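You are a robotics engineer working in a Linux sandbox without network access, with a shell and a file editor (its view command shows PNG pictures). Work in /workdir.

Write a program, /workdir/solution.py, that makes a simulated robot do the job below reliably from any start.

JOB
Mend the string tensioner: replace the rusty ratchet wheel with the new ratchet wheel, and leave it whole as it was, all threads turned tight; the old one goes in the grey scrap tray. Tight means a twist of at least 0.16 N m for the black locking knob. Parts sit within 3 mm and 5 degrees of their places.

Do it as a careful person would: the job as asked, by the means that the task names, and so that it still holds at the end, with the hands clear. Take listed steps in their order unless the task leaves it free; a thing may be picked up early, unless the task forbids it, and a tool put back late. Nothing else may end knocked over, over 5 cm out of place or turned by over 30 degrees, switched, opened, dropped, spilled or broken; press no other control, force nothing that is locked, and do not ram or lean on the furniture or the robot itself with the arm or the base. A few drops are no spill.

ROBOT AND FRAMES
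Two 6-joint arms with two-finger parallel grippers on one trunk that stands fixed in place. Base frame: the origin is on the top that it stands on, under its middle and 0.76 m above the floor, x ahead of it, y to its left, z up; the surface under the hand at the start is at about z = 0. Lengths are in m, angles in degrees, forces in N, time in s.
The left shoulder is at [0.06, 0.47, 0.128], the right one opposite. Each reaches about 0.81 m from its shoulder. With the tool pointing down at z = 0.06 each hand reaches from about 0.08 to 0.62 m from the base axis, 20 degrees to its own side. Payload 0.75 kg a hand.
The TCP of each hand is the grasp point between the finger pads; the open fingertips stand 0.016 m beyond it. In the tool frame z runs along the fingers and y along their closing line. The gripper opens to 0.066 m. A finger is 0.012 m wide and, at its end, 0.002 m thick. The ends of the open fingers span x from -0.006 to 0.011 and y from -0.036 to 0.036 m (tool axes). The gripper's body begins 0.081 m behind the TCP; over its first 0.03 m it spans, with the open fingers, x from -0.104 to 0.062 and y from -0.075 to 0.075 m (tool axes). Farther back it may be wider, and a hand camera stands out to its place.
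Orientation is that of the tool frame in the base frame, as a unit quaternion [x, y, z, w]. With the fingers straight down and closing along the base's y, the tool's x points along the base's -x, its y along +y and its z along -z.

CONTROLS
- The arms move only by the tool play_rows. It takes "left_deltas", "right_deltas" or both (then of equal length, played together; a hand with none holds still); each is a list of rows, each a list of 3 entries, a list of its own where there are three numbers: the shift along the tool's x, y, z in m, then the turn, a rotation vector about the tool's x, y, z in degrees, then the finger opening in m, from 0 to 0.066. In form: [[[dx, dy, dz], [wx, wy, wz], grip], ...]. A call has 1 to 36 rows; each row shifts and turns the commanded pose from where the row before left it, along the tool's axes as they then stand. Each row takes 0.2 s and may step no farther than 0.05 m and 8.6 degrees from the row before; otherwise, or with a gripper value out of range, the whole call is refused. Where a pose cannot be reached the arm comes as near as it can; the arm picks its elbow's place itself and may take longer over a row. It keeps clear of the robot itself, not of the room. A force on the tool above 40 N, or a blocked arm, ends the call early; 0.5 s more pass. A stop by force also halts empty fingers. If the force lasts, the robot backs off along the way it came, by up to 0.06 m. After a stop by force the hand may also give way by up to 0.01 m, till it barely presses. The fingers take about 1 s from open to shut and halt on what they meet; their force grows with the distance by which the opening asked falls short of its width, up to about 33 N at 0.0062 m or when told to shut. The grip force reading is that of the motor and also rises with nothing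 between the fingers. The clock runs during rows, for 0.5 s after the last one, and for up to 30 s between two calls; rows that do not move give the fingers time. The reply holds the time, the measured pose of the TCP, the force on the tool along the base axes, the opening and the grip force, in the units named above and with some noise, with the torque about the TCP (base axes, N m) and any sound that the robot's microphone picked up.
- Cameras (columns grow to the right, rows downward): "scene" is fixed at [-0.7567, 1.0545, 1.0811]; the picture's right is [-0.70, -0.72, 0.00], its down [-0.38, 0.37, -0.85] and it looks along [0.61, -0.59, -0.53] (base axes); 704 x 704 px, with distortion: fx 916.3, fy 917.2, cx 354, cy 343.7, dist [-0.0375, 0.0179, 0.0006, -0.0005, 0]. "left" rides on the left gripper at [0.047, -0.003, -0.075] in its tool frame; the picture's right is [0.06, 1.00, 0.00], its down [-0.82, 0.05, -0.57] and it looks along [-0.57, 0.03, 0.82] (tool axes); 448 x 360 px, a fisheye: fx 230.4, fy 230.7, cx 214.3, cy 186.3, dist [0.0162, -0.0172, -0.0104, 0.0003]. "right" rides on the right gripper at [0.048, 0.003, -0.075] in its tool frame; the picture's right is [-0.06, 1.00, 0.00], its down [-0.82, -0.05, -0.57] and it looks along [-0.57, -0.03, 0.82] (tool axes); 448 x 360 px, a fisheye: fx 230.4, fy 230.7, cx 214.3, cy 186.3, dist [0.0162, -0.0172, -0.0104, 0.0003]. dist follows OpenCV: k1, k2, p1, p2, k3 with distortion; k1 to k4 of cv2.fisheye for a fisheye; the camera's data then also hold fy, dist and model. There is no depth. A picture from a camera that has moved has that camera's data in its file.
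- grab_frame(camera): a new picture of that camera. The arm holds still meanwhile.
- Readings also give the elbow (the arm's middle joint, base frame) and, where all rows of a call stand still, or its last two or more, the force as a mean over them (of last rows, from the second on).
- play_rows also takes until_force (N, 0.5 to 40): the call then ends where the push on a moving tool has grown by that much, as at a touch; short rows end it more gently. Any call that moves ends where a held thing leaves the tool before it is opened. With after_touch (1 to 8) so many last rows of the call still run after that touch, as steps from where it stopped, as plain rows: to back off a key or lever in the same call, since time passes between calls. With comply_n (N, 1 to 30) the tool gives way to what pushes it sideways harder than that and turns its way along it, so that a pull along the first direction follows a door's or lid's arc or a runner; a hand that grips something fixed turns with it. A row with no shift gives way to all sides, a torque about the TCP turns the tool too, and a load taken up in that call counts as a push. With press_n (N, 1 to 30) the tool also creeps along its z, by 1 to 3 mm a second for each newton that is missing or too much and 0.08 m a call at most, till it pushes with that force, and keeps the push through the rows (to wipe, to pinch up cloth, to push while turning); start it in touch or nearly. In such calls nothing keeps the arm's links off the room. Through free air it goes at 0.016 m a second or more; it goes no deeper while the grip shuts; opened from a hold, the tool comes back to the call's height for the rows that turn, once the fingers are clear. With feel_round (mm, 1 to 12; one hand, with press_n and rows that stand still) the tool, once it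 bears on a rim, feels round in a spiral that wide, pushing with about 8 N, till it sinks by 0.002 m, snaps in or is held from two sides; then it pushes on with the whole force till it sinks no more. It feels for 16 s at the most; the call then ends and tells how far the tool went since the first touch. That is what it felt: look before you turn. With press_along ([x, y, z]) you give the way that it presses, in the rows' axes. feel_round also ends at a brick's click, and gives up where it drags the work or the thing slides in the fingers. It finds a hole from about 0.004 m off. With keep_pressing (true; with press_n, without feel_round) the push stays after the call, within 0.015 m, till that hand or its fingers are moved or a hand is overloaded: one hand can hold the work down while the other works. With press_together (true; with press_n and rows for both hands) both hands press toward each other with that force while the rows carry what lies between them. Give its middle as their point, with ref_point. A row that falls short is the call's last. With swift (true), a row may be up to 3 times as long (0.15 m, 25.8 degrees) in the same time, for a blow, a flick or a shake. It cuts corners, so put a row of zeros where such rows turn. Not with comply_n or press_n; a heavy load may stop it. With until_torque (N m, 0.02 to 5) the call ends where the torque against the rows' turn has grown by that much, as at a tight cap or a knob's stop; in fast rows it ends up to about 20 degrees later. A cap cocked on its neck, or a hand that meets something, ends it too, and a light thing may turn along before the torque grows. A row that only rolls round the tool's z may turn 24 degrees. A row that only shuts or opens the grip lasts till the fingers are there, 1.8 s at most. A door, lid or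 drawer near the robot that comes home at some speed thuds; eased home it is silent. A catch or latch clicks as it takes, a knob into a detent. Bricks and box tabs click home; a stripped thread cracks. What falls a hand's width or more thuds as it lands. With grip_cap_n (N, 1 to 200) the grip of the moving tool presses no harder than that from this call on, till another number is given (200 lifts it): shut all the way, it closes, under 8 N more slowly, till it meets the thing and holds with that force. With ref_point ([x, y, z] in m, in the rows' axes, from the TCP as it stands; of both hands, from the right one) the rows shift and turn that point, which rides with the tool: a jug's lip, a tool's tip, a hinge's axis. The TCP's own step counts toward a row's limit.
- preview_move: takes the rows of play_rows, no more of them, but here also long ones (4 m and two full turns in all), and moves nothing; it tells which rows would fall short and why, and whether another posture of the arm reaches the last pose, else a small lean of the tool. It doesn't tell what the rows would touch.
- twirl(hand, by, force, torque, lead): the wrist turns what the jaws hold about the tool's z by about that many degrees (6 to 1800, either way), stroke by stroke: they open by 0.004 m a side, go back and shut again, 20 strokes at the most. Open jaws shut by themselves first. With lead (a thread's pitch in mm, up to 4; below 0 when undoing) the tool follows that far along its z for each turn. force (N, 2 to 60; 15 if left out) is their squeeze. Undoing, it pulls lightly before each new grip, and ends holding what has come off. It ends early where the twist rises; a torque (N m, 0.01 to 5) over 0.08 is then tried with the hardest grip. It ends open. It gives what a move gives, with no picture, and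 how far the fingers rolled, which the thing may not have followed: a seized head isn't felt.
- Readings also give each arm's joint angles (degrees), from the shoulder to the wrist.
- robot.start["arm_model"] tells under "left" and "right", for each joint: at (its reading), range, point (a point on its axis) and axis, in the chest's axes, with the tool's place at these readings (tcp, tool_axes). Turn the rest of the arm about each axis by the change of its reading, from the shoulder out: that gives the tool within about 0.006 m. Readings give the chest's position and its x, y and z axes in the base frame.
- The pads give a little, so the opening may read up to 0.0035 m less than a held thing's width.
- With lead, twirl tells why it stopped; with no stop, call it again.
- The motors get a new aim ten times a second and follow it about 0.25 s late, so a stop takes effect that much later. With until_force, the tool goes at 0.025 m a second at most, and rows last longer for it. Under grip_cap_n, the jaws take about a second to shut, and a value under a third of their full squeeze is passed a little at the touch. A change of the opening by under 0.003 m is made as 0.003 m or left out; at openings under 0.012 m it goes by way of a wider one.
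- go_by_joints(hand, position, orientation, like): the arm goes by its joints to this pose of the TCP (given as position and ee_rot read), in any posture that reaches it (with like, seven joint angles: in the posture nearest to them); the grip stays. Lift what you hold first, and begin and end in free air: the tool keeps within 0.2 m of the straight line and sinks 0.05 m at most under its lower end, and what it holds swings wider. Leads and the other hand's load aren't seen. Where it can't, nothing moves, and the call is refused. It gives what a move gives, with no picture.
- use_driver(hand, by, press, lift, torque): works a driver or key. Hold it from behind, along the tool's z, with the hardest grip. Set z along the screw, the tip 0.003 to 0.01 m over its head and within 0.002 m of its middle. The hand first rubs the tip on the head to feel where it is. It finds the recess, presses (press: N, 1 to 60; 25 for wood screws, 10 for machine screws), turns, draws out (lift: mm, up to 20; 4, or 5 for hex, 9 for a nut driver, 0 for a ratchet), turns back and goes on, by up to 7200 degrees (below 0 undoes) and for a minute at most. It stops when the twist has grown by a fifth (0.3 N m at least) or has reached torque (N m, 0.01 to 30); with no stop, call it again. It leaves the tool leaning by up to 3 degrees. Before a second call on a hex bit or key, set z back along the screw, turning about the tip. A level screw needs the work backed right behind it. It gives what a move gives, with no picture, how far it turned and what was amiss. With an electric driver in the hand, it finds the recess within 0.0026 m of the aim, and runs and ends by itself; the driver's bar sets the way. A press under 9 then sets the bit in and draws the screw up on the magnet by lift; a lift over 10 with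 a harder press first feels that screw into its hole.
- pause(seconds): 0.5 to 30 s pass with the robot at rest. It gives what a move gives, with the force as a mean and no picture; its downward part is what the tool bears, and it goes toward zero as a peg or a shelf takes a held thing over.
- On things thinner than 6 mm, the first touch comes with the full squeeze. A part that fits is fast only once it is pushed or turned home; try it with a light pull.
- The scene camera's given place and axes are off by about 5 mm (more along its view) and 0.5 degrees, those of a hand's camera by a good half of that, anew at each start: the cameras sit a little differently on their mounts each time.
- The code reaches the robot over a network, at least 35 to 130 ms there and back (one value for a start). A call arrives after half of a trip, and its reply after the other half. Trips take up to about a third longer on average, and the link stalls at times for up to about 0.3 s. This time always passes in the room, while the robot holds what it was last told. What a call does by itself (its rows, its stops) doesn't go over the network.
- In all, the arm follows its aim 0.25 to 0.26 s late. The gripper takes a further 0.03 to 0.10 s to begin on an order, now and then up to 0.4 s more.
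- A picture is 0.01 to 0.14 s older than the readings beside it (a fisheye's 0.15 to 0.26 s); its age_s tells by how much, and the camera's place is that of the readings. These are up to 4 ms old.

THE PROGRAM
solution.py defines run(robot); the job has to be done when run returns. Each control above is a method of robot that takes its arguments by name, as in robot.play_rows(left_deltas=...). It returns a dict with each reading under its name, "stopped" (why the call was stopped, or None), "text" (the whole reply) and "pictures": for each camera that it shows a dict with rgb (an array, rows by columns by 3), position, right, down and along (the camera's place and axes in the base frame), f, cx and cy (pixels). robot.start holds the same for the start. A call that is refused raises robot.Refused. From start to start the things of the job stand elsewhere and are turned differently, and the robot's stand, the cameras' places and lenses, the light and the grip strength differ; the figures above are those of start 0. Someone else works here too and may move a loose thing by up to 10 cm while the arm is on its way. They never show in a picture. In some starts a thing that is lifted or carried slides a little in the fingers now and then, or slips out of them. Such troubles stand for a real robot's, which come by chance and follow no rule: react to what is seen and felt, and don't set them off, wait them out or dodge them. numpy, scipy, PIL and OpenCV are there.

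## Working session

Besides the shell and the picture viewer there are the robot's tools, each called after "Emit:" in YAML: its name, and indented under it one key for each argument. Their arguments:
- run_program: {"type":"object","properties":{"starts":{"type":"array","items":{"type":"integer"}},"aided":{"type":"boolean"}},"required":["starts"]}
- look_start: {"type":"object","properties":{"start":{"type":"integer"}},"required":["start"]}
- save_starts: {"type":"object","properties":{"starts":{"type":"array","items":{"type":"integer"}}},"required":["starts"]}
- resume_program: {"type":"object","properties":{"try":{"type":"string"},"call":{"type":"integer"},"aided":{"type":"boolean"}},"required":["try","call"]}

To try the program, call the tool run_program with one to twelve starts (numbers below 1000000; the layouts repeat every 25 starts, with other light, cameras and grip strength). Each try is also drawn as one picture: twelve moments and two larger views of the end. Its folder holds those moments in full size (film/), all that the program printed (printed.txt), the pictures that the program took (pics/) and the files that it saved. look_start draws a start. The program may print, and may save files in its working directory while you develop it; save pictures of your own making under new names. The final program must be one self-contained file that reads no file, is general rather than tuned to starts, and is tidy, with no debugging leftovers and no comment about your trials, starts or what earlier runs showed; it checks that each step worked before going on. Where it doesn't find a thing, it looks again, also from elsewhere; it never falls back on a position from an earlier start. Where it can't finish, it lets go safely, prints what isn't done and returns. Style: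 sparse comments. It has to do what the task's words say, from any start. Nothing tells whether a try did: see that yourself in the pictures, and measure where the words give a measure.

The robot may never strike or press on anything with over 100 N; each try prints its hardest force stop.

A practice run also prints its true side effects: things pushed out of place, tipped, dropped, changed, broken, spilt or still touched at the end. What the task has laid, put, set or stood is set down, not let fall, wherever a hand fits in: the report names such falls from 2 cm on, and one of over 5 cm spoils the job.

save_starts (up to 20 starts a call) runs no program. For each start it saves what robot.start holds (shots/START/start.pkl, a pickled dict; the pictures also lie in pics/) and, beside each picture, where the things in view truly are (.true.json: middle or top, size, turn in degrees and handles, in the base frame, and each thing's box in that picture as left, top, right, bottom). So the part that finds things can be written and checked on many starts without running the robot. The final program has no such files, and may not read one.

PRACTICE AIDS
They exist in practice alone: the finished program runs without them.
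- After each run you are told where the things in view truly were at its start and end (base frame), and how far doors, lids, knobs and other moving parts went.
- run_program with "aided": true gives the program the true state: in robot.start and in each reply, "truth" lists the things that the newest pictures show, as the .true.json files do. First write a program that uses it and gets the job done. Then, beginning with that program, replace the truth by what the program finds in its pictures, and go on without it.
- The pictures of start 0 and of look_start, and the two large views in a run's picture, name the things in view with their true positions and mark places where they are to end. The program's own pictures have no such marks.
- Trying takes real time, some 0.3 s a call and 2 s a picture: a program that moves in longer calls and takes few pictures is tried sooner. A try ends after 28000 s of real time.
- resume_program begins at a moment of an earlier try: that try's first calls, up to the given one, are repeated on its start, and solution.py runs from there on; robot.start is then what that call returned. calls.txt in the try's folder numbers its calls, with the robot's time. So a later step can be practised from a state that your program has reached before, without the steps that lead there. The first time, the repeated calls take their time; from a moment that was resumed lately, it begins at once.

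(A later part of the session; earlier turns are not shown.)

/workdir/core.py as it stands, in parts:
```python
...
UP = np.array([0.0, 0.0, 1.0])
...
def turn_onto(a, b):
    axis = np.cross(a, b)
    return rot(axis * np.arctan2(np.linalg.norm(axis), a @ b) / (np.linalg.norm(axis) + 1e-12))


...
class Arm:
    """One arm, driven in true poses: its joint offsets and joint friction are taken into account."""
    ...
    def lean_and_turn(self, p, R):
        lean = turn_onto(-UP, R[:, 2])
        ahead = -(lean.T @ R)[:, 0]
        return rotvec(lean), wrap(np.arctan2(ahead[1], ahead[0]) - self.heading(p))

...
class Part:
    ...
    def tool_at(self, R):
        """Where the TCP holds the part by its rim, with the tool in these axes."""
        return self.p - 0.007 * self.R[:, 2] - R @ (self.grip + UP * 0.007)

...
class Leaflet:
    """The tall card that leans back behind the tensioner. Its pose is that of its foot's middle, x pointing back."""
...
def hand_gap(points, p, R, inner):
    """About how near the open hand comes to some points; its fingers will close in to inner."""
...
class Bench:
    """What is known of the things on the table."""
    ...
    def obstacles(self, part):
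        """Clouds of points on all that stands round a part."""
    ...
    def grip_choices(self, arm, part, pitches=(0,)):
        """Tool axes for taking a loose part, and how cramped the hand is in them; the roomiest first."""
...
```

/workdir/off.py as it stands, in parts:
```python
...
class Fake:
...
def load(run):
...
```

Emit:
run_program:
  starts: [1007,1005,1006,1008,1009,1010,1011,1012,1014,1016]
  aided: true

```text
start 1007: the program ran to its end; ended at 1115 s after 679 calls; force stops 0; side effects: none; picture: runs/037_start1007/film.png
truly, at the start (base frame, m): tensioner base middle [0.202, -0.097, 0.061], turned -101.0 degrees; new ratchet wheel middle [0.241, 0.255, 0.016], turned -43.0 degrees; brass drum half middle [0.202, -0.097, 0.052], turned -101.0 degrees; blue drum half middle [0.202, -0.097, 0.066], turned -101.0 degrees; white nylon collar middle [0.202, -0.097, 0.081], turned -101.0 degrees; red hand wheel middle [0.202, -0.097, 0.098], turned -101.0 degrees; black locking knob middle [0.202, -0.097, 0.12], turned -101.0 degrees; rusty ratchet wheel middle [0.202, -0.097, 0.038], turned -101.0 degrees; winder scrap top [0.299, -0.337, 0.004], turned -63.0 degrees; string hook middle [0.403, 0.603, 0.006], turned 96.0 degrees; grey scrap tray middle [0.299, -0.337, 0.016], turned -63.0 degrees; stringing awl middle [0.396, 0.667, 0.006], turned 70.0 degrees; purple racket string middle [0.64, 0.457, 0.001]; tensioner leaflet middle [0.512, -0.095, 0.133], turned -92.0 degrees; spare part board middle [0.212, 0.246, 0.01], turned -124.0 degrees; torn-off packet strip middle [0.614, 0.664, 0.0], its own corners [[0.663, 0.64, 0.0], [0.669, 0.658, 0.0], [0.565, 0.688, 0.0], [0.56, 0.67, 0.0]], 100% lying open
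truly, at the end (base frame, m): tensioner base middle [0.202, -0.096, 0.061], turned -101.0 degrees; new ratchet wheel middle [0.203, -0.097, 0.038], turned -139.0 degrees; brass drum half middle [0.199, -0.048, 0.029], turned -112.0 degrees; blue drum half middle [0.323, -0.208, 0.007], turned -105.0 degrees; white nylon collar middle [0.061, -0.208, 0.008], turned -54.0 degrees; red hand wheel middle [0.16, -0.283, 0.009], turned -74.0 degrees; black locking knob middle [0.112, -0.234, 0.013], turned -136.0 degrees; rusty ratchet wheel middle [0.299, -0.336, 0.012], turned -154.0 degrees; winder scrap top [0.299, -0.337, 0.004], turned -63.0 degrees; spare part board middle [0.212, 0.246, 0.01], turned -124.0 degrees; grey scrap tray middle [0.299, -0.337, 0.016], turned -63.0 degrees; string hook middle [0.403, 0.603, 0.006], turned 96.0 degrees; stringing awl middle [0.396, 0.667, 0.006], turned 70.0 degrees; tensioner leaflet middle [0.512, -0.095, 0.133], turned -92.0 degrees
Trying again: the rusty ratchet wheel is not where it should be.
Trying again: the new ratchet wheel is not where it should be.
Trying again: the brass drum half is not where it should be.
Trying again: the fingers did not come round the brass drum half.
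Trying again: the fingers did not come round the brass drum half.
Trying again: the fingers did not come round the brass drum half.
Trying again: the fingers did not come round the brass drum half.
Trying again: the fingers did not come round the brass drum half.
Trying again: the fingers did not come round the brass drum half.
<run_path>.Trouble: the fingers did not come round the brass drum half ['run', 'test', 'run', 'persist']

start 1005: the program ran to its end; ended at 1090 s after 592 calls; force stops 0; side effects: none; picture: runs/037_start1005/film.png
truly, at the start (base frame, m): tensioner base middle [0.207, -0.035, 0.061], turned -145.0 degrees; new ratchet wheel middle [0.206, 0.23, 0.015], turned -122.0 degrees; brass drum half middle [0.207, -0.035, 0.052], turned -145.0 degrees; blue drum half middle [0.207, -0.035, 0.066], turned -145.0 degrees; white nylon collar middle [0.207, -0.035, 0.081], turned -145.0 degrees; red hand wheel middle [0.207, -0.035, 0.098], turned -145.0 degrees; black locking knob middle [0.207, -0.035, 0.12], turned -145.0 degrees; rusty ratchet wheel middle [0.207, -0.035, 0.038], turned -145.0 degrees; winder scrap top [0.311, -0.327, 0.004], turned -86.0 degrees; grey scrap tray middle [0.311, -0.327, 0.016], turned -86.0 degrees; string hook middle [0.403, 0.603, 0.006], turned 96.0 degrees; stringing awl middle [0.396, 0.667, 0.006], turned 70.0 degrees; purple racket string middle [0.64, 0.457, 0.001]; spare part board middle [0.261, 0.233, 0.01], turned -112.0 degrees; clipper lever middle [0.508, 0.772, 0.013], turned to -0.0 degrees (shut 0.0, open 16.0); nail clipper middle [0.509, 0.77, 0.005], turned 107.0 degrees
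truly, at the end (base frame, m): tensioner base middle [0.207, -0.035, 0.061], turned -145.0 degrees; new ratchet wheel middle [0.207, -0.035, 0.038], turned 164.0 degrees; brass drum half middle [0.207, -0.035, 0.052], turned -29.0 degrees; blue drum half middle [0.208, -0.035, 0.066], turned 88.0 degrees; white nylon collar middle [0.208, -0.035, 0.081], turned -133.0 degrees; red hand wheel middle [0.208, -0.036, 0.098], turned -145.0 degrees; black locking knob middle [0.207, -0.035, 0.12], turned 157.0 degrees; rusty ratchet wheel middle [0.31, -0.326, 0.012], turned -106.0 degrees; winder scrap top [0.312, -0.328, 0.004], turned -86.0 degrees; grey scrap tray middle [0.312, -0.328, 0.016], turned -86.0 degrees; spare part board middle [0.261, 0.233, 0.01], turned -112.0 degrees; string hook middle [0.403, 0.603, 0.006], turned 96.0 degrees; stringing awl middle [0.396, 0.667, 0.006], turned 70.0 degrees
truly, parts that move: clipper lever turns from 0 (shut) to 16 (open) degrees: -0 at the start, -0 to -0 on the way, -0 at the end
Trying again: the blue drum half is not where it should be.
Trying again: the blue drum half is not where it should be.
Trying again: the rusty ratchet wheel is not where it should be.
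Trying again: the new ratchet wheel is not where it should be.
Trying again: the brass drum half is not where it should be.
Trying again: the blue drum half is not where it should be.
Trying again: the white nylon collar is not where it should be.
done

start 1006: the program ran to its end; ended at 1214 s after 795 calls; force stops 0; side effects: winder worn was dropped, not set down; picture: runs/037_start1006/film.png
truly, at the start (base frame, m): tensioner base middle [0.164, -0.066, 0.061], turned -76.0 degrees; new ratchet wheel middle [0.227, 0.272, 0.015], turned -77.0 degrees; brass drum half middle [0.164, -0.066, 0.052], turned -76.0 degrees; blue drum half middle [0.164, -0.066, 0.066], turned -76.0 degrees; white nylon collar middle [0.164, -0.066, 0.081], turned -76.0 degrees; red hand wheel middle [0.164, -0.066, 0.098], turned -76.0 degrees; black locking knob middle [0.164, -0.066, 0.12], turned -76.0 degrees; rusty ratchet wheel middle [0.164, -0.066, 0.038], turned -76.0 degrees; winder scrap top [0.305, -0.309, 0.004], turned -91.0 degrees; grey scrap tray middle [0.305, -0.309, 0.016], turned -91.0 degrees; string hook middle [0.403, 0.603, 0.006], turned 96.0 degrees; stringing awl middle [0.396, 0.667, 0.006], turned 70.0 degrees; tensioner leaflet middle [0.52, -0.155, 0.133], turned -89.0 degrees; spare part board middle [0.273, 0.267, 0.01], turned -67.0 degrees
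truly, at the end (base frame, m): tensioner base middle [0.165, -0.069, 0.061], turned -76.0 degrees; new ratchet wheel middle [0.227, 0.272, 0.015], turned -77.0 degrees; brass drum half middle [0.311, -0.177, 0.007], turned -124.0 degrees; blue drum half middle [0.227, -0.205, 0.007], turned -84.0 degrees; white nylon collar middle [0.07, -0.244, 0.008], turned -144.0 degrees; red hand wheel middle [0.199, -0.293, 0.009], turned -171.0 degrees; black locking knob middle [0.127, -0.236, 0.013], turned -95.0 degrees; rusty ratchet wheel middle [0.147, -0.108, 0.039], turned -103.0 degrees; winder scrap top [0.305, -0.309, 0.004], turned -91.0 degrees; grey scrap tray middle [0.305, -0.309, 0.016], turned -91.0 degrees; spare part board middle [0.273, 0.267, 0.01], turned -67.0 degrees; string hook middle [0.403, 0.603, 0.006], turned 96.0 degrees; stringing awl middle [0.396, 0.667, 0.006], turned 70.0 degrees; tensioner leaflet middle [0.52, -0.155, 0.133], turned -89.0 degrees
Trying again: the rusty ratchet wheel is not where it should be.
Trying again: the fingers did not come round the rusty ratchet wheel.
Trying again: the fingers did not come round the rusty ratchet wheel.
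Trying again: the fingers did not come round the rusty ratchet wheel.
Trying again: the fingers did not come round the rusty ratchet wheel.
Trying again: the fingers did not come round the rusty ratchet wheel.
Trying again: the fingers did not come round the rusty ratchet wheel.
<run_path>.Trouble: the fingers did not come round the rusty ratchet wheel ['run', 'test', 'run', 'persist']

start 1008: the program ran to its end; ended at 1036 s after 556 calls; force stops 1, the hardest at 40 N; side effects: winder scrap was pushed out of place; winder scrap is still touched; picture: runs/037_start1008/film.png
truly, at the start (base frame, m): tensioner base middle [0.198, -0.083, 0.061], turned -38.0 degrees; new ratchet wheel middle [0.17, 0.236, 0.014], turned 33.0 degrees; brass drum half middle [0.198, -0.083, 0.052], turned -38.0 degrees; blue drum half middle [0.198, -0.083, 0.066], turned -38.0 degrees; white nylon collar middle [0.198, -0.083, 0.081], turned -38.0 degrees; red hand wheel middle [0.198, -0.083, 0.098], turned -38.0 degrees; black locking knob middle [0.198, -0.083, 0.12], turned -38.0 degrees; rusty ratchet wheel middle [0.198, -0.083, 0.038], turned -38.0 degrees; winder scrap top [0.196, -0.324, 0.004], turned -107.0 degrees; grey scrap tray middle [0.196, -0.324, 0.016], turned -107.0 degrees; string hook middle [0.303, 0.553, 0.006], turned 96.0 degrees; stringing awl middle [0.296, 0.617, 0.006], turned 70.0 degrees; purple racket string middle [0.54, 0.407, 0.001]; torn-off packet strip middle [0.514, 0.614, 0.0], its own corners [[0.563, 0.59, 0.0], [0.569, 0.608, 0.0], [0.465, 0.638, 0.0], [0.46, 0.62, 0.0]], 100% lying open; tensioner leaflet middle [0.436, -0.123, 0.133], turned -92.0 degrees; clipper lever middle [0.408, 0.722, 0.013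], turned to -0.0 degrees (shut 0.0, open 16.0)
truly, at the end (base frame, m): tensioner base middle [0.216, -0.079, 0.061], turned -35.0 degrees; new ratchet wheel middle [0.216, -0.079, 0.038], turned 67.0 degrees; brass drum half middle [0.259, 0.105, 0.016], turned 14.0 degrees; blue drum half middle [0.229, 0.042, 0.01], turned -117.0 degrees; white nylon collar middle [0.234, -0.233, 0.008], turned -103.0 degrees; red hand wheel middle [0.138, -0.21, 0.009], turned -53.0 degrees; black locking knob middle [0.053, -0.201, 0.013], turned 53.0 degrees; rusty ratchet wheel middle [0.292, 0.062, 0.017], turned -166.0 degrees; winder scrap top [0.259, 0.068, 0.014], turned -51.0 degrees; grey scrap tray middle [0.26, 0.069, 0.026], turned -51.0 degrees; spare part board middle [0.169, 0.184, 0.01], turned -97.0 degrees; string hook middle [0.303, 0.553, 0.006], turned 96.0 degrees; stringing awl middle [0.296, 0.617, 0.006], turned 70.0 degrees; tensioner leaflet middle [0.436, -0.123, 0.133], turned -92.0 degrees; purple racket string middle [0.54, 0.407, 0.001]
truly, parts that move: clipper lever turns from 0 (shut) to 16 (open) degrees: -0 at the start, -0 to -0 on the way, -0 at the end
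Trying again: the rusty ratchet wheel is not where it should be.
Trying again: the new ratchet wheel is not where it should be.
Trying again: the brass drum half is not where it should be.
Trying again: the brass drum half is not where it should be.
Trying again: the fingers did not come round the brass drum half.
Trying again: the brass drum half is not where it should be.
Trying again: the brass drum half is not where it should be.
Trying again: the brass drum half is held askew.
Trying again: the right arm was stopped.
<run_path>.Trouble: the brass drum half is not where it should be ['run', 'test', 'run', 'persist']

start 1009: the program ran to its end; ended at 1023 s after 551 calls; force stops 0; side effects: none; picture: runs/037_start1009/film.png
truly, at the start (base frame, m): tensioner base middle [0.23, -0.052, 0.061], turned -63.0 degrees; new ratchet wheel middle [0.218, 0.247, 0.015], turned 39.0 degrees; brass drum half middle [0.23, -0.052, 0.052], turned -63.0 degrees; blue drum half middle [0.23, -0.052, 0.066], turned -63.0 degrees; white nylon collar middle [0.23, -0.052, 0.081], turned -63.0 degrees; red hand wheel middle [0.23, -0.052, 0.098], turned -63.0 degrees; black locking knob middle [0.23, -0.052, 0.12], turned -63.0 degrees; rusty ratchet wheel middle [0.23, -0.052, 0.038], turned -63.0 degrees; winder scrap top [0.315, -0.302, 0.004], turned -78.0 degrees; grey scrap tray middle [0.315, -0.302, 0.016], turned -78.0 degrees; string hook middle [0.403, 0.603, 0.006], turned 96.0 degrees; stringing awl middle [0.396, 0.667, 0.006], turned 70.0 degrees; tensioner leaflet middle [0.535, -0.148, 0.133], turned -84.0 degrees; purple racket string middle [0.64, 0.457, 0.001]; spare part board middle [0.256, 0.265, 0.01], turned -67.0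 degrees; torn-off packet strip middle [0.614, 0.664, 0.0], its own corners [[0.663, 0.64, 0.0], [0.669, 0.658, 0.0], [0.565, 0.688, 0.0], [0.56, 0.67, 0.0]], 100% lying open
truly, at the end (base frame, m): tensioner base middle [0.23, -0.052, 0.061], turned -63.0 degrees; new ratchet wheel middle [0.23, -0.052, 0.038], turned -9.0 degrees; brass drum half middle [0.23, -0.052, 0.052], turned 134.0 degrees; blue drum half middle [0.23, -0.052, 0.066], turned 163.0 degrees; white nylon collar middle [0.23, -0.052, 0.081], turned -65.0 degrees; red hand wheel middle [0.23, -0.053, 0.098], turned -64.0 degrees; black locking knob middle [0.23, -0.052, 0.12], turned -50.0 degrees; rusty ratchet wheel middle [0.313, -0.301, 0.012], turned -164.0 degrees; winder scrap top [0.315, -0.302, 0.004], turned -78.0 degrees; spare part board middle [0.256, 0.265, 0.01], turned -67.0 degrees; grey scrap tray middle [0.315, -0.302, 0.016], turned -78.0 degrees; string hook middle [0.403, 0.603, 0.006], turned 96.0 degrees; stringing awl middle [0.396, 0.667, 0.006], turned 70.0 degrees; tensioner leaflet middle [0.535, -0.148, 0.133], turned -84.0 degrees
Trying again: the rusty ratchet wheel is not where it should be.
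Trying again: the brass drum half is not where it should be.
Trying again: the brass drum half is held askew.
Trying again: the blue drum half is not where it should be.
done

start 1010: the program ran to its end; ended at 1104 s after 612 calls; force stops 0; side effects: none; picture: runs/037_start1010/film.png
truly, at the start (base frame, m): tensioner base middle [0.25, -0.099, 0.061], turned -96.0 degrees; new ratchet wheel middle [0.217, 0.254, 0.016], turned 103.0 degrees; brass drum half middle [0.25, -0.099, 0.052], turned -96.0 degrees; blue drum half middle [0.25, -0.099, 0.066], turned -96.0 degrees; white nylon collar middle [0.25, -0.099, 0.081], turned -96.0 degrees; red hand wheel middle [0.25, -0.099, 0.098], turned -96.0 degrees; black locking knob middle [0.25, -0.099, 0.12], turned -96.0 degrees; rusty ratchet wheel middle [0.25, -0.099, 0.038], turned -96.0 degrees; winder scrap top [0.3, -0.324, 0.004], turned -75.0 degrees; grey scrap tray middle [0.3, -0.324, 0.016], turned -75.0 degrees; string hook middle [0.403, 0.603, 0.006], turned 96.0 degrees; stringing awl middle [0.396, 0.667, 0.006], turned 70.0 degrees; spare part board middle [0.25, 0.234, 0.01], turned -75.0 degrees; tensioner leaflet middle [0.513, -0.076, 0.133], turned -93.0 degrees
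truly, at the end (base frame, m): tensioner base middle [0.25, -0.099, 0.061], turned -96.0 degrees; new ratchet wheel middle [0.251, -0.1, 0.038], turned 133.0 degrees; brass drum half middle [0.25, -0.1, 0.052], turned -83.0 degrees; blue drum half middle [0.251, -0.099, 0.066], turned 7.0 degrees; white nylon collar middle [0.251, -0.099, 0.081], turned -98.0 degrees; red hand wheel middle [0.251, -0.099, 0.098], turned -97.0 degrees; black locking knob middle [0.25, -0.099, 0.12], turned -100.0 degrees; rusty ratchet wheel middle [0.3, -0.324, 0.012], turned 106.0 degrees; winder scrap top [0.3, -0.324, 0.004], turned -75.0 degrees; grey scrap tray middle [0.3, -0.324, 0.016], turned -75.0 degrees; spare part board middle [0.25, 0.235, 0.01], turned -75.0 degrees; string hook middle [0.403, 0.603, 0.006], turned 96.0 degrees; stringing awl middle [0.396, 0.667, 0.006], turned 70.0 degrees; tensioner leaflet middle [0.513, -0.076, 0.133], turned -93.0 degrees
Trying again: the blue drum half is not where it should be.
Trying again: the blue drum half is not where it should be.
Trying again: the rusty ratchet wheel is not where it should be.
Trying again: the rusty ratchet wheel is held askew.
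Trying again: the rusty ratchet wheel is not where it should be.
Trying again: the new ratchet wheel is not where it should be.
Trying again: the brass drum half is not where it should be.
done

start 1011: the program ran to its end; ended at 1121 s after 593 calls; force stops 0; side effects: none; picture: runs/037_start1011/film.png
truly, at the start (base frame, m): tensioner base middle [0.246, -0.001, 0.061], turned -100.0 degrees; new ratchet wheel middle [0.245, 0.28, 0.014], turned -2.0 degrees; brass drum half middle [0.246, -0.001, 0.052], turned -100.0 degrees; blue drum half middle [0.246, -0.001, 0.066], turned -100.0 degrees; white nylon collar middle [0.246, -0.001, 0.081], turned -100.0 degrees; red hand wheel middle [0.246, -0.001, 0.098], turned -100.0 degrees; black locking knob middle [0.246, -0.001, 0.12], turned -100.0 degrees; rusty ratchet wheel middle [0.246, -0.001, 0.038], turned -100.0 degrees; winder scrap top [0.241, -0.299, 0.004], turned -77.0 degrees; tensioner leaflet middle [0.475, -0.072, 0.133], turned -95.0 degrees; grey scrap tray middle [0.241, -0.299, 0.016], turned -77.0 degrees; spare part board middle [0.207, 0.228, 0.01], turned -73.0 degrees
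truly, at the end (base frame, m): tensioner base middle [0.246, -0.001, 0.061], turned -100.0 degrees; new ratchet wheel middle [0.246, -0.001, 0.038], turned -90.0 degrees; brass drum half middle [0.246, -0.001, 0.052], turned -100.0 degrees; blue drum half middle [0.246, -0.001, 0.066], turned -77.0 degrees; white nylon collar middle [0.246, -0.001, 0.081], turned -100.0 degrees; red hand wheel middle [0.247, -0.001, 0.098], turned -101.0 degrees; black locking knob middle [0.246, -0.001, 0.12], turned -115.0 degrees; rusty ratchet wheel middle [0.24, -0.298, 0.012], turned -166.0 degrees; winder scrap top [0.241, -0.299, 0.004], turned -77.0 degrees; grey scrap tray middle [0.241, -0.299, 0.016], turned -77.0 degrees; spare part board middle [0.206, 0.228, 0.01], turned -73.0 degrees; string hook middle [0.353, 0.603, 0.006], turned 96.0 degrees; stringing awl middle [0.346, 0.667, 0.006], turned 70.0 degrees; tensioner leaflet middle [0.475, -0.072, 0.133], turned -95.0 degrees; purple racket string middle [0.59, 0.457, 0.001]
Trying again: the blue drum half is not where it should be.
Trying again: the brass drum half is not where it should be.
Trying again: the rusty ratchet wheel is not where it should be.
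Trying again: the new ratchet wheel is not where it should be.
Trying again: the blue drum half is not where it should be.
done

start 1012: the program ran to its end; ended at 1195 s after 686 calls; force stops 1, the hardest at 51 N; side effects: none; picture: runs/037_start1012/film.png
truly, at the start (base frame, m): tensioner base middle [0.195, -0.133, 0.061], turned -123.0 degrees; new ratchet wheel middle [0.151, 0.239, 0.016], turned -133.0 degrees; brass drum half middle [0.195, -0.133, 0.052], turned -123.0 degrees; blue drum half middle [0.195, -0.133, 0.066], turned -123.0 degrees; white nylon collar middle [0.195, -0.133, 0.081], turned -123.0 degrees; red hand wheel middle [0.195, -0.133, 0.098], turned -123.0 degrees; black locking knob middle [0.195, -0.133, 0.12], turned -123.0 degrees; rusty ratchet wheel middle [0.195, -0.133, 0.038], turned -123.0 degrees; winder scrap top [0.24, -0.353, 0.004], turned -77.0 degrees; string hook middle [0.303, 0.553, 0.006], turned 96.0 degrees; stringing awl middle [0.296, 0.617, 0.006], turned 70.0 degrees; grey scrap tray middle [0.24, -0.353, 0.016], turned -77.0 degrees; purple racket string middle [0.54, 0.407, 0.001]; torn-off packet strip middle [0.515, 0.614, 0.0], its own corners [[0.564, 0.589, 0.0], [0.569, 0.608, 0.0], [0.465, 0.638, 0.0], [0.46, 0.62, 0.0]], 100% lying open; clipper lever middle [0.408, 0.722, 0.013], turned to -0.0 degrees (shut 0.0, open 16.0); nail clipper middle [0.409, 0.72, 0.005], turned 107.0 degrees
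truly, at the end (base frame, m): tensioner base middle [0.195, -0.135, 0.061], turned -124.0 degrees; new ratchet wheel middle [0.195, -0.135, 0.038], turned 124.0 degrees; brass drum half middle [0.195, -0.134, 0.052], turned -100.0 degrees; blue drum half middle [0.196, -0.134, 0.066], turned -106.0 degrees; white nylon collar middle [0.195, -0.135, 0.081], turned -142.0 degrees; red hand wheel middle [0.195, -0.135, 0.098], turned -124.0 degrees; black locking knob middle [0.195, -0.135, 0.12], turned -179.0 degrees; rusty ratchet wheel middle [0.239, -0.353, 0.012], turned -168.0 degrees; winder scrap top [0.24, -0.354, 0.004], turned -77.0 degrees; grey scrap tray middle [0.24, -0.354, 0.016], turned -77.0 degrees; spare part board middle [0.148, 0.209, 0.01], turned -70.0 degrees; string hook middle [0.303, 0.553, 0.006], turned 96.0 degrees; stringing awl middle [0.296, 0.617, 0.006], turned 70.0 degrees; tensioner leaflet middle [0.434, -0.091, 0.133], turned -91.0 degrees; purple racket string middle [0.54, 0.407, 0.001]; torn-off packet strip middle [0.515, 0.614, 0.0], its own corners [[0.564, 0.589, 0.0], [0.569, 0.608, 0.0], [0.465, 0.638, 0.0], [0.46, 0.62, 0.0]], 100% lying open
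truly, parts that move: clipper lever turns from 0 (shut) to 16 (open) degrees: -0 at the start, -0 to -0 on the way, -0 at the end
Trying again: the blue drum half is not where it should be.
Trying again: the blue drum half is not where it should be.
Trying again: the brass drum half is not where it should be.
Trying again: the new ratchet wheel is not where it should be.
Trying again: the brass drum half is not where it should be.
Trying again: the brass drum half is held askew.
Trying again: the blue drum half is not where it should be.
Trying again: the blue drum half is not where it should be.
done

start 1014: the program ran to its end; ended at 1112 s after 601 calls; force stops 0; side effects: none; picture: runs/037_start1014/film.png
truly, at the start (base frame, m): tensioner base middle [0.233, 0.03, 0.061], turned -97.0 degrees; new ratchet wheel middle [0.292, 0.231, 0.015], turned 58.0 degrees; brass drum half middle [0.233, 0.03, 0.052], turned -97.0 degrees; blue drum half middle [0.233, 0.03, 0.066], turned -97.0 degrees; white nylon collar middle [0.233, 0.03, 0.081], turned -97.0 degrees; red hand wheel middle [0.233, 0.03, 0.098], turned -97.0 degrees; black locking knob middle [0.233, 0.03, 0.12], turned -97.0 degrees; rusty ratchet wheel middle [0.233, 0.03, 0.038], turned -97.0 degrees; winder scrap top [0.292, -0.267, 0.004], turned -68.0 degrees; grey scrap tray middle [0.292, -0.267, 0.016], turned -68.0 degrees; tensioner leaflet middle [0.524, -0.068, 0.133], turned -90.0 degrees; spare part board middle [0.231, 0.243, 0.01], turned -55.0 degrees
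truly, at the end (base frame, m): tensioner base middle [0.233, 0.03, 0.061], turned -97.0 degrees; new ratchet wheel middle [0.232, 0.031, 0.038], turned -23.0 degrees; brass drum half middle [0.233, 0.031, 0.052], turned 68.0 degrees; blue drum half middle [0.233, 0.03, 0.066], turned -93.0 degrees; white nylon collar middle [0.233, 0.031, 0.081], turned -98.0 degrees; red hand wheel middle [0.233, 0.031, 0.098], turned -98.0 degrees; black locking knob middle [0.233, 0.03, 0.12], turned -169.0 degrees; rusty ratchet wheel middle [0.292, -0.264, 0.012], turned 66.0 degrees; winder scrap top [0.292, -0.267, 0.004], turned -68.0 degrees; spare part board middle [0.231, 0.243, 0.01], turned -55.0 degrees; grey scrap tray middle [0.292, -0.267, 0.016], turned -68.0 degrees; string hook middle [0.403, 0.603, 0.006], turned 96.0 degrees; stringing awl middle [0.396, 0.667, 0.006], turned 70.0 degrees
Trying again: the blue drum half is not where it should be.
Trying again: the brass drum half is not where it should be.
Trying again: the brass drum half is not where it should be.
Trying again: the rusty ratchet wheel is not where it should be.
Trying again: the rusty ratchet wheel is not where it should be.
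done

start 1016: the program ran to its end; ended at 1142 s after 677 calls; force stops 0; side effects: none; picture: runs/037_start1016/film.png
truly, at the start (base frame, m): tensioner base middle [0.166, -0.082, 0.061], turned -118.0 degrees; new ratchet wheel middle [0.238, 0.144, 0.016], turned -15.0 degrees; brass drum half middle [0.166, -0.082, 0.052], turned -118.0 degrees; blue drum half middle [0.166, -0.082, 0.066], turned -118.0 degrees; white nylon collar middle [0.166, -0.082, 0.081], turned -118.0 degrees; red hand wheel middle [0.166, -0.082, 0.098], turned -118.0 degrees; black locking knob middle [0.166, -0.082, 0.12], turned -118.0 degrees; rusty ratchet wheel middle [0.166, -0.082, 0.038], turned -118.0 degrees; winder scrap top [0.231, -0.394, 0.004], turned -117.0 degrees; grey scrap tray middle [0.231, -0.394, 0.016], turned -117.0 degrees; string hook middle [0.353, 0.553, 0.006], turned 96.0 degrees; stringing awl middle [0.346, 0.617, 0.006], turned 70.0 degrees; tensioner leaflet middle [0.455, -0.209, 0.133], turned -89.0 degrees; clipper lever middle [0.458, 0.722, 0.013], turned to -0.0 degrees (shut 0.0, open 16.0); nail clipper middle [0.459, 0.72, 0.005], turned 107.0 degrees; purple racket string middle [0.59, 0.407, 0.001]
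truly, at the end (base frame, m): tensioner base middle [0.166, -0.083, 0.061], turned -118.0 degrees; new ratchet wheel middle [0.166, -0.083, 0.038], turned 46.0 degrees; brass drum half middle [0.166, -0.083, 0.052], turned -126.0 degrees; blue drum half middle [0.166, -0.083, 0.066], turned 17.0 degrees; white nylon collar middle [0.166, -0.083, 0.081], turned -141.0 degrees; red hand wheel middle [0.166, -0.083, 0.098], turned -119.0 degrees; black locking knob middle [0.166, -0.083, 0.12], turned 176.0 degrees; rusty ratchet wheel middle [0.231, -0.392, 0.012], turned 153.0 degrees; winder scrap top [0.231, -0.394, 0.004], turned -117.0 degrees; grey scrap tray middle [0.231, -0.394, 0.016], turned -117.0 degrees; spare part board middle [0.205, 0.154, 0.01], turned -69.0 degrees; string hook middle [0.353, 0.553, 0.006], turned 96.0 degrees; tensioner leaflet middle [0.455, -0.209, 0.133], turned -89.0 degrees; stringing awl middle [0.346, 0.617, 0.006], turned 70.0 degrees; purple racket string middle [0.59, 0.407, 0.001]
truly, parts that move: clipper lever turns from 0 (shut) to 16 (open) degrees: -0 at the start, -0 to -0 on the way, -0 at the end
Trying again: the blue drum half is not where it should be.
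Trying again: the brass drum half is not where it should be.
Trying again: the brass drum half is not where it should be.
Trying again: the rusty ratchet wheel is not where it should be.
Trying again: the new ratchet wheel is not where it should be.
Trying again: the blue drum half is not where it should be.
Trying again: the fingers did not come round the blue drum half.
Trying again: the blue drum half is held askew.
Trying again: the black locking knob is not where it should be.
done
```

```bash
cd /workdir && echo '## 1008'; awk '/===== 7/{f=1} f' runs/037_start1008/notes.txt | grep -v confirm.*True | cut -c1-150 | head -75
```

```text
## 1008
295   538 persist ===== 7 new ratchet wheel T[197.0 -83.0 38.0] t0
299   548 refit brass dru [272.9 -420.2 13.8] tilt [0.0 0.0] moved 1.0 q 0.73 T[274.0 -416.0 7.0] t0
301   552 lower True off [0.3 1.0 0.3] F [1. 1. 5.]
302   552 refit brass dru [273.2 -420.1 13.5] tilt [0.0 0.0] moved 0.5 q 0.59 T[274.0 -416.0 7.0] t0
302   552 reach_round right [-0.9 -0.4 0.4] pitch -0
308   563 send INJECTED   [215.7 -274.2 76.6] F [-0. -1.  3.]
308   563 !! check_hold the brass drum half is not where it should be q 0.59
324   598 search brass drum half [230.2 -300.2 24.3] T[229.0 -299.0 18.0] t17
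324   598 recover ok
327   604 refit brass dru [228.9 -300.3 23.5] tilt [14.5 9.8] moved 1.5 q 0.56 T[229.0 -299.0 18.0] t17
329   608 lower True off [0.4 0.9 0.8] F [ 1. -0.  4.]
330   608 refit brass dru [228.5 -300.2 23.3] tilt [15.1 9.9] moved 0.5 q 0.50 T[229.0 -299.0 18.0] t17
330   608 reach_round right [0.2 1.5 1.1] pitch -1
336   621 in_hand brass dru [198.3 -86.5 152.2] held [1.2 2.7 0.0] tilt [-2.9 0.3] w 51.5 F [-0. -2. -2.] q 0.51 T[197.0 -85.0 146.0] t4
343   637 aim off [-3.6 2.0 1.7]
345   640 send in row 3 (he force on the tool changed [193.3 -76.8 142.9] F [-1.  1.  4.]
348   642 in_hand brass dru [194.4 -80.4 138.9] held [1.2 2.7 0.0] tilt [-2.9 0.3] w 48.6 F [-1.  0.  4.] q 0.27 T[189.0 -75.0 138.0] t14
351   645 in_hand brass dru [194.4 -81.9 147.3] held [1.2 2.7 0.0] tilt [-2.9 0.3] w 48.6 F [ 1.  3. -8.] q 0.28 T[189.0 -76.0 147.0] t15
354   653 aim off [0.1 -0.6 1.5]
356   655 send in row 5 (he force on the tool passed  [195.0 -81.8 141.3] F [-3. -5.  3.]
357   657 !! check_hold the brass drum half is not where it should be q 0.28
365   671 confirm brass dru [199.6 -85.4 59.0] False q 0.01 T[81.0 -83.0 31.0] t14
380   702 search brass drum half [81.9 -85.4 37.5] T[81.0 -83.0 31.0] t14
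380   702 recover ok
386   713 refit brass dru [81.8 -85.4 37.4] tilt [-8.0 -11.7] moved 0.2 q 0.75 T[81.0 -83.0 31.0] t14
389   717 send in row 2 (he force on the tool changed [88.7 -99.6 50.4] F [-0. -0.  3.]
391   719 send in row 2 (he force on the tool changed [88.4 -98.4 47.9] F [-0. -0.  8.]
393   721 send in row 1 (he force on the tool changed [88.4 -98.7 48.0] F [-0.  1.  8.]
393   721 lower False off [5.0 -10.4 7.4] F [-0.  1.  8.]
400   733 confirm rusty rat [194.8 -325.8 19.3] False q 0.20 T[74.0 -132.0 21.0] t14
443   846 search rusty ratchet wheel [74.5 -133.9 27.6] T[74.0 -132.0 21.0] t14
477   905 !! close_in the fingers did not come round the brass drum half q 0.68
478   906 recover ok
485   913 refit brass dru [81.4 -84.9 36.9] tilt [-8.5 -11.9] moved 1.6 q 0.63 T[80.0 -84.0 30.0] t14
488   918 send in row 5 (he force on the tool changed [82.4 -96.5 39.7] F [-0. -2.  4.]
488   918 lower True off [1.4 -8.2 -0.1] F [-0. -2.  4.]
489   918 !! refit the brass drum half is not where it should be q 0.25
506   953 search brass drum half [87.5 -82.3 37.7] T[86.0 -80.0 32.0] t16
506   953 recover ok
513   960 refit brass dru [87.1 -81.0 38.3] tilt [-9.1 -12.5] moved 1.4 q 0.63 T[86.0 -80.0 32.0] t16
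516   964 send in row 6 (he force on the tool changed [91.2 -93.9 40.4] F [ 0. -2.  3.]
516   964 lower True off [4.7 -9.4 -0.7] F [ 0. -2.  3.]
517   964 !! refit the brass drum half is not where it should be q 0.29
534   999 search brass drum half [93.5 -81.8 39.8] T[92.0 -79.0 34.0] t17
534   999 recover ok
540  1007 refit brass dru [94.6 -79.6 39.6] tilt [-10.5 -14.7] moved 2.5 q 0.58 T[92.0 -79.0 34.0] t17
543  1011 send in row 3 (he force on the tool changed [91.0 -91.6 49.2] F [-0.  0.  3.]
545  1013 send in row 2 (he force on the tool changed [94.0 -86.6 42.7] F [-0.  0.  5.]
545  1013 lower True off [1.6 -4.4 0.4] F [-0.  0.  5.]
546  1013 refit brass dru [96.3 -81.3 40.6] tilt [-12.3 -15.1] moved 2.6 q 0.53 T[95.0 -80.0 34.0] t17
546  1013 reach_round right [-5.1 1.6 1.5] pitch -25
549  1022 !! bring the brass drum half is held askew q 0.53
552  1030 send in row 16 the arm was blocked (hand on [126.8 10.6 89.5] F [-2. -2.  4.]
553  1031 !! move the right arm was stopped q 0.53
555  1036 !! check_hold the brass drum half is not where it should be q 0.53
555  1036 !! persist the brass drum half is not where it should be q 0.53
```

```bash
cd /workdir && echo '## 1007'; awk '/===== 7/{f=1} f' runs/037_start1007/notes.txt | grep -v confirm.*True | cut -c1-150 | head -42; echo '## 1006'; awk '/===== 5/{f=1} f' runs/037_start1006/notes.txt | grep -v confirm.*True | cut -c1-150 | head -42
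```

```text
## 1007
271   474 persist ===== 7 new ratchet wheel T[203.0 -97.0 38.0] t0
274   478 refit brass dru [205.6 56.2 10.5] tilt [0.0 0.0] moved 1.0 q 0.63 T[211.0 48.0 7.0] t0
277   483 send in row 9 (he force on the tool changed [205.6 60.6 15.0] F [-1. -2.  7.]
277   483 lower True off [-0.8 1.5 1.0] F [-1. -2.  7.]
278   483 refit brass dru [205.2 55.6 12.7] tilt [0.0 0.0] moved 2.3 q 0.56 T[211.0 48.0 7.0] t0
278   483 reach_round right [0.5 -0.4 -1.3] pitch -0
284   493 send INJECTED   [200.9 -83.7 146.6] F [-1. -0.  2.]
284   493 !! check_hold the brass drum half is not where it should be q 0.56
292   505 confirm brass dru [200.7 -88.7 59.0] False q 0.01 T[199.0 -48.0 29.0] t0
307   536 search brass drum half [196.8 -39.9 33.1] T[199.0 -48.0 29.0] t0
307   536 recover ok
310   539 refit brass dru [196.2 -40.1 34.3] tilt [0.0 0.0] moved 1.4 q 0.64 T[199.0 -48.0 29.0] t0
313   543 send in row 4 (he force on the tool changed [201.2 -37.2 64.1] F [-1.  1.  2.]
315   545 send in row 3 (he force on the tool changed [201.0 -38.7 59.2] F [0. 1. 3.]
317   547 send in row 4 (he force on the tool changed [200.9 -40.6 51.4] F [ 0. -1.  3.]
319   549 send in row 3 (he force on the tool changed [201.6 -42.7 45.9] F [-1. -0.  3.]
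321   551 send in row 4 (he force on the tool changed [201.1 -43.4 44.2] F [ 0. -1.  7.]
323   553 send in row 3 (he force on the tool changed [200.7 -44.2 43.8] F [-0. -1.  5.]
323   553 lower False off [3.6 -7.1 6.0] F [-0. -1.  5.]
360   617 !! close_in the fingers did not come round the brass drum half q 0.57
361   618 recover ok
364   623 refit brass dru [196.3 -40.2 34.2] tilt [0.0 0.0] moved 1.2 q 0.64 T[199.0 -48.0 29.0] t0
367   626 send in row 3 (he force on the tool changed [199.4 -37.7 66.6] F [ 0. -0.  3.]
369   628 send in row 3 (he force on the tool changed [199.6 -38.1 62.2] F [ 0. -1.  3.]
371   630 send in row 4 (he force on the tool changed [200.6 -41.3 53.0] F [-0.  1.  3.]
373   632 send in row 3 (he force on the tool changed [201.1 -42.0 46.9] F [0. 0. 2.]
375   634 send in row 3 (he force on the tool changed [201.3 -42.8 44.4] F [ 1. -1.  6.]
377   636 send in row 3 (he force on the tool changed [200.5 -44.1 43.8] F [ 1. -0.  6.]
377   636 lower False off [3.4 -6.9 6.1] F [ 1. -0.  6.]
414   700 !! close_in the fingers did not come round the brass drum half q 0.60
415   702 recover ok
418   706 refit brass dru [196.2 -40.4 34.1] tilt [0.0 0.0] moved 1.1 q 0.64 T[199.0 -48.0 29.0] t0
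421   710 send in row 6 (he force on the tool changed [199.9 -39.7 58.9] F [0. 0. 3.]
423   712 send in row 4 (he force on the tool changed [200.5 -43.2 50.2] F [ 0. -1.  3.]
425   714 send in row 4 (he force on the tool changed [201.6 -42.0 44.9] F [-0. -1.  8.]
427   717 send in row 3 (he force on the tool changed [201.3 -42.2 44.8] F [-0.  0.  6.]
429   719 send in row 3 (he force on the tool changed [201.0 -43.1 44.4] F [0. 0. 6.]
429   719 lower False off [4.0 -5.7 6.8] F [0. 0. 6.]
466   783 !! close_in the fingers did not come round the brass drum half q 0.59
467   784 recover ok
470   789 refit brass dru [196.4 -40.3 33.7] tilt [0.0 0.0] moved 0.7 q 0.64 T[199.0 -48.0 29.0] t0
473   792 send in row 4 (he force on the tool changed [201.8 -37.4 64.0] F [-0.  0.  2.]
## 1006
166   306 persist ===== 5 brass drum half T[311.0 -177.0 7.0] t0
169   310 refit rusty rat [154.7 -65.0 43.7] tilt [0.0 0.0] moved 1.3 q 0.54 T[164.0 -66.0 38.0] t0
172   314 refit rusty rat [154.2 -64.8 44.8] tilt [0.0 0.0] moved 0.3 q 0.56 T[164.0 -66.0 38.0] t0
172   314 reach_round right [-1.0 -0.2 1.2] pitch 0
178   325 send INJECTED   [167.4 -158.2 128.4] F [ 0. -0.  2.]
178   325 !! check_hold the rusty ratchet wheel is not where it should be q 0.56
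194   363 search rusty ratchet wheel [135.5 -103.2 46.0] T[148.0 -106.0 40.0] t25
194   363 recover ok
200   370 refit rusty rat [135.6 -103.3 45.7] tilt [-22.3 11.1] moved 0.4 q 0.64 T[148.0 -106.0 40.0] t25
203   374 send in row 6 (he force on the tool changed [134.2 -110.1 66.2] F [-1.  0.  3.]
205   376 send in row 4 (he force on the tool changed [136.2 -109.4 59.5] F [ 1. -0.  2.]
207   378 send in row 4 (he force on the tool changed [137.8 -109.7 53.3] F [ 1. -0.  2.]
207   378 lower True off [2.6 -5.3 3.4] F [ 1. -0.  2.]
208   378 refit rusty rat [135.6 -103.3 45.7] tilt [-22.2 11.1] moved 0.1 q 0.58 T[148.0 -106.0 40.0] t25
211   383 send in row 2 (he force on the tool changed [129.1 -106.6 79.7] F [-0.  0.  3.]
213   384 send in row 3 (he force on the tool changed [131.4 -108.1 73.7] F [-1. -1.  2.]
215   387 send in row 3 (he force on the tool changed [132.9 -109.3 67.2] F [-0.  0.  2.]
217   389 send in row 4 (he force on the tool changed [135.6 -107.9 60.0] F [1. 0. 3.]
219   391 send in row 3 (he force on the tool changed [137.1 -108.7 55.4] F [1. 0. 3.]
221   393 send in row 4 (he force on the tool changed [137.3 -109.0 50.3] F [-0. -1.  1.]
221   393 lower True off [4.0 -8.4 2.9] F [-0. -1.  1.]
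222   393 refit rusty rat [135.6 -103.5 45.7] tilt [-22.0 11.0] moved 0.3 q 0.56 T[148.0 -106.0 40.0] t25
225   397 send in row 2 (he force on the tool changed [126.4 -107.2 81.4] F [-0. -1.  3.]
227   399 send in row 3 (he force on the tool changed [126.8 -107.5 80.1] F [-0. -0.  3.]
229   401 send in row 3 (he force on the tool changed [126.7 -107.7 78.8] F [ 0. -0.  2.]
229   401 lower False off [-5.1 -9.0 31.7] F [ 0. -0.  2.]
276   478 !! close_in the fingers did not come round the rusty ratchet wheel q 0.66
277   479 recover ok
283   487 refit rusty rat [135.3 -103.1 45.8] tilt [-22.3 11.0] moved 0.1 q 0.63 T[148.0 -106.0 39.0] t25
286   491 send in row 8 (he force on the tool changed [136.2 -108.7 60.2] F [ 1. -1.  3.]
288   493 send in row 4 (he force on the tool changed [138.3 -108.7 52.6] F [-1. -1.  3.]
288   493 lower True off [3.4 -4.2 2.6] F [-1. -1.  3.]
289   493 refit rusty rat [135.2 -103.4 45.8] tilt [-22.2 10.9] moved 0.3 q 0.60 T[148.0 -106.0 39.0] t25
292   498 send in row 5 (he force on the tool changed [132.5 -107.5 64.9] F [-0. -0.  3.]
294   500 send in row 3 (he force on the tool changed [133.8 -108.0 60.1] F [ 0. -1.  3.]
296   502 send in row 3 (he force on the tool changed [135.5 -107.9 55.5] F [0. 0. 3.]
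298   504 send in row 5 (he force on the tool changed [136.1 -107.7 48.9] F [ 0. -1.  3.]
298   504 lower True off [3.6 -5.9 0.8] F [ 0. -1.  3.]
299   504 refit rusty rat [135.4 -103.6 45.7] tilt [-22.2 11.1] moved 0.3 q 0.56 T[148.0 -106.0 39.0] t25
302   508 send in row 3 (he force on the tool changed [127.4 -106.8 81.7] F [ 0. -0.  4.]
304   510 send in row 3 (he force on the tool changed [127.2 -107.0 79.6] F [-0.  1.  3.]
306   513 send in row 4 (he force on the tool changed [132.2 -106.9 69.0] F [-0.  0.  3.]
```

```bash
cd /workdir && cat > an65.py <<'E'
from off import *
import sys
def bench(run,k):
    f=[pickle.load(open(x,'rb')) for x in sorted(glob.glob(f'runs/{run}/state_*.pkl'))]
    S=[s for s in f if s['k']==k][0];b=Bench()
    arms={h:Arm(Fake(S['start']),h) for h in ('left','right')}
    for h in arms: arms[h].errors=S['errors'][h]
    b.spindle,b.bare,b.clutter=S['spindle'],S['bare'],S['clutter']
    b.leaflet=Leaflet.__new__(Leaflet);b.leaflet.__dict__=S['leaflet']
    for x,(p,R) in zip(b.parts+(b.base,b.tray,b.board),S['things']): x.p,x.R=p,R
    return b,arms
if __name__=='__main__':
  for run,k,i,p,t in (('037_start1007',7,2,(196.2,-40.1,34.3),(0,0)),('037_start1006',5,0,(135.6,-103.3,45.7),(-22.3,11.1)),('037_start1008',7,2,(228.9,-300.3,23.5),(14.5,9.8))):
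    b,arms=bench(run,k);part=b.parts[i];part.p=np.array(p)/1000;n=np.radians(t);part.R=turn_onto(UP,np.r_[n,np.sqrt(1-n@n)])
    print(run,(part.p[:2]-b.spindle)*1000);arm=arms['right']
    for pitches in ((0,),(0,-15,15,-30,30)):
        for R,c in b.grip_choices(arm,part,pitches)[:4]:
            lean,turn=arm.lean_and_turn(part.p,R)
            g=np.array([hand_gap(cl,part.tool_at(R),R,part.radius-.002) for cl in b.obstacles(part)])
            print('  cost %.2f'%c,'back',-R[:2,2],'turn %.0f'%np.degrees(turn),{j:round(x*1000) for j,x in enumerate(g) if x<.012},len(g))
        print()
E
python3 an65.py; grep -h -o -E 'in_hand [a-z]+ .* w [0-9.]+' runs/02[6-8]*/notes.txt runs/03[47]*/notes.txt | awk '{print $2,$NF}' | python3 -c "
import sys,collections,numpy as np
d=collections.defaultdict(list)
for l in sys.stdin: a,b=l.split();d[a].append(float(b))
for k in d: print(k,len(d[k]),np.percentile(d[k],[0,1,5,50,95,99,100]).round(1))"
```

```text
037_start1007 [-4.52 48.58]
  cost 26.48 back [-0. -0.] turn 23 {9: -15, 12: 3, 14: -1, 17: -7} 20
  cost 27.37 back [-0. -0.] turn 15 {9: -16, 12: 3, 14: 4, 17: -6} 20
  cost 30.73 back [-0. -0.] turn 30 {9: -16, 12: 3, 14: -7, 17: -7} 20
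  cost 33.19 back [-0. -0.] turn -15 {3: 5, 9: -17, 12: 3, 17: 0} 20

  cost 3.55 back [0.32 0.38] turn -22 {3: 3, 12: 1, 14: 4, 17: 0} 20
  cost 3.78 back [0.11 0.23] turn -7 {3: 11, 9: 2, 12: 1, 14: 9, 17: -3} 20
  cost 3.87 back [0.37 0.34] turn -30 {3: -1, 9: 11, 12: 1, 14: 6, 17: 2} 20
  cost 3.90 back [0.27 0.42] turn -15 {3: 6, 12: 1, 14: 2, 17: -2} 20

037_start1006 [-18.85 -38.41]
  cost 5.38 back [-0.39  0.19] turn -98 {9: -5, 10: -4, 12: 9, 15: 8} 20
  cost 6.49 back [-0.39  0.19] turn -105 {9: -8, 10: 1, 12: 10, 15: 10} 20
  cost 6.99 back [-0.39  0.19] turn -112 {9: -9, 10: 5, 12: 9} 20
  cost 9.08 back [-0.39  0.19] turn -120 {9: -10, 10: 6, 12: 7, 16: 12} 20

  cost 1.12 back [-0.1  -0.23] turn 48 {9: 7, 12: 6, 16: 9} 20
  cost 1.17 back [-0.05 -0.19] turn 55 {9: 4, 12: 8, 16: 11} 20
  cost 1.20 back [-0.1  -0.23] turn -132 {9: 7, 12: 6, 16: 9} 20
  cost 1.24 back [-0.05 -0.19] turn -125 {9: 4, 12: 8, 16: 11} 20

037_start1008 [  29.28 -214.9 ]
  cost 4.99 back [0.25 0.17] turn 0 {2: 11, 8: 7, 11: 1, 13: -6} 20
  cost 5.05 back [0.25 0.17] turn 120 {2: -2, 5: 5, 8: 2, 13: -4} 20
  cost 5.06 back [0.25 0.17] turn 105 {2: 0, 5: 7, 8: 1, 13: -5} 20
  cost 5.10 back [0.25 0.17] turn 113 {2: -2, 5: 5, 8: 2, 13: -4} 20

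  cost 3.25 back [ 0.12 -0.05] turn 14 {2: 6, 8: 6, 13: -5} 20
  cost 3.37 back [ 0.15 -0.07] turn 21 {2: 3, 8: 5, 11: 7, 13: -4} 20
  cost 3.53 back [ 0.05 -0.3 ] turn 20 {2: 3, 8: 4, 13: -4} 20
  cost 3.64 back [-0.01 -0.27] turn 13 {2: 5, 8: 4, 13: -5} 20

black 236 [31.7 31.8 32.  32.6 33.  33.  33.1]
red 153 [49.2 49.3 49.9 50.8 51.  51.1 51.1]
white 163 [24.2 24.2 24.3 24.8 24.9 25.  25. ]
blue 162 [45.4 45.4 45.6 46.9 47.2 47.2 47.4]
brass 175 [45.6 45.7 46.  47.3 47.5 48.6 51.5]
rusty 54 [49.9 49.9 50.6 51.4 51.5 51.5 51.5]
new 157 [49.6 49.6 49.8 51.  51.5 51.6 51.7]
```

```bash
cd /workdir && grep -n -B6 -A6 'passed' runs/037_start1012/notes.txt | cut -c1-150 | head -60; grep -n 'blocked' runs/037_start1012/notes.txt; grep -B5 -A3 'come round' runs/037_start1016/notes.txt | cut -c1-150 | head -0
```

```text
116-362   668 recover ok
117-399   678 refit brass dru [234.3 -446.8 14.7] tilt [0.0 0.0] moved 0.3 q 0.73 T[232.0 -454.0 7.0] t0
118-401   682 lower True off [1.7 1.2 1.7] F [0. 2. 8.]
119-402   682 refit brass dru [234.2 -446.7 15.2] tilt [0.0 0.0] moved 0.6 q 0.69 T[232.0 -454.0 7.0] t0
120-402   682 reach_round right [1.9 1.6 1.2] pitch 15
121-!! REFUSED go_by_joints it found no way there; nothing moved
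122:403   683 send in row 1 (he force on the tool passed  [228.3 -439.4 17.5] F [-7.  5. 20.]
123-405   686 !! bring the brass drum half is held askew q 0.69
124-409   693 in_hand brass dru [318.5 -444.7 52.8] held [1.4 -0.3 1.4] tilt [16.3 0.0] w 47.3 F [-2.  0.  0.] q 0.71 T[316.0 -454.0 45.0] t1
125-411   697 lower True off [1.0 -0.1 1.5] F [ 1. -0.  6.]
126-414   700 refit brass dru [318.9 -443.6 14.9] tilt [0.0 0.0] moved 0.6 q 0.75 T[317.0 -453.0 7.0] t0
127-414   700 recover ok
128-417   702 refit brass dru [319.1 -444.0 14.7] tilt [0.0 0.0] moved 0.5 q 0.64 T[317.0 -453.0 7.0] t0
```

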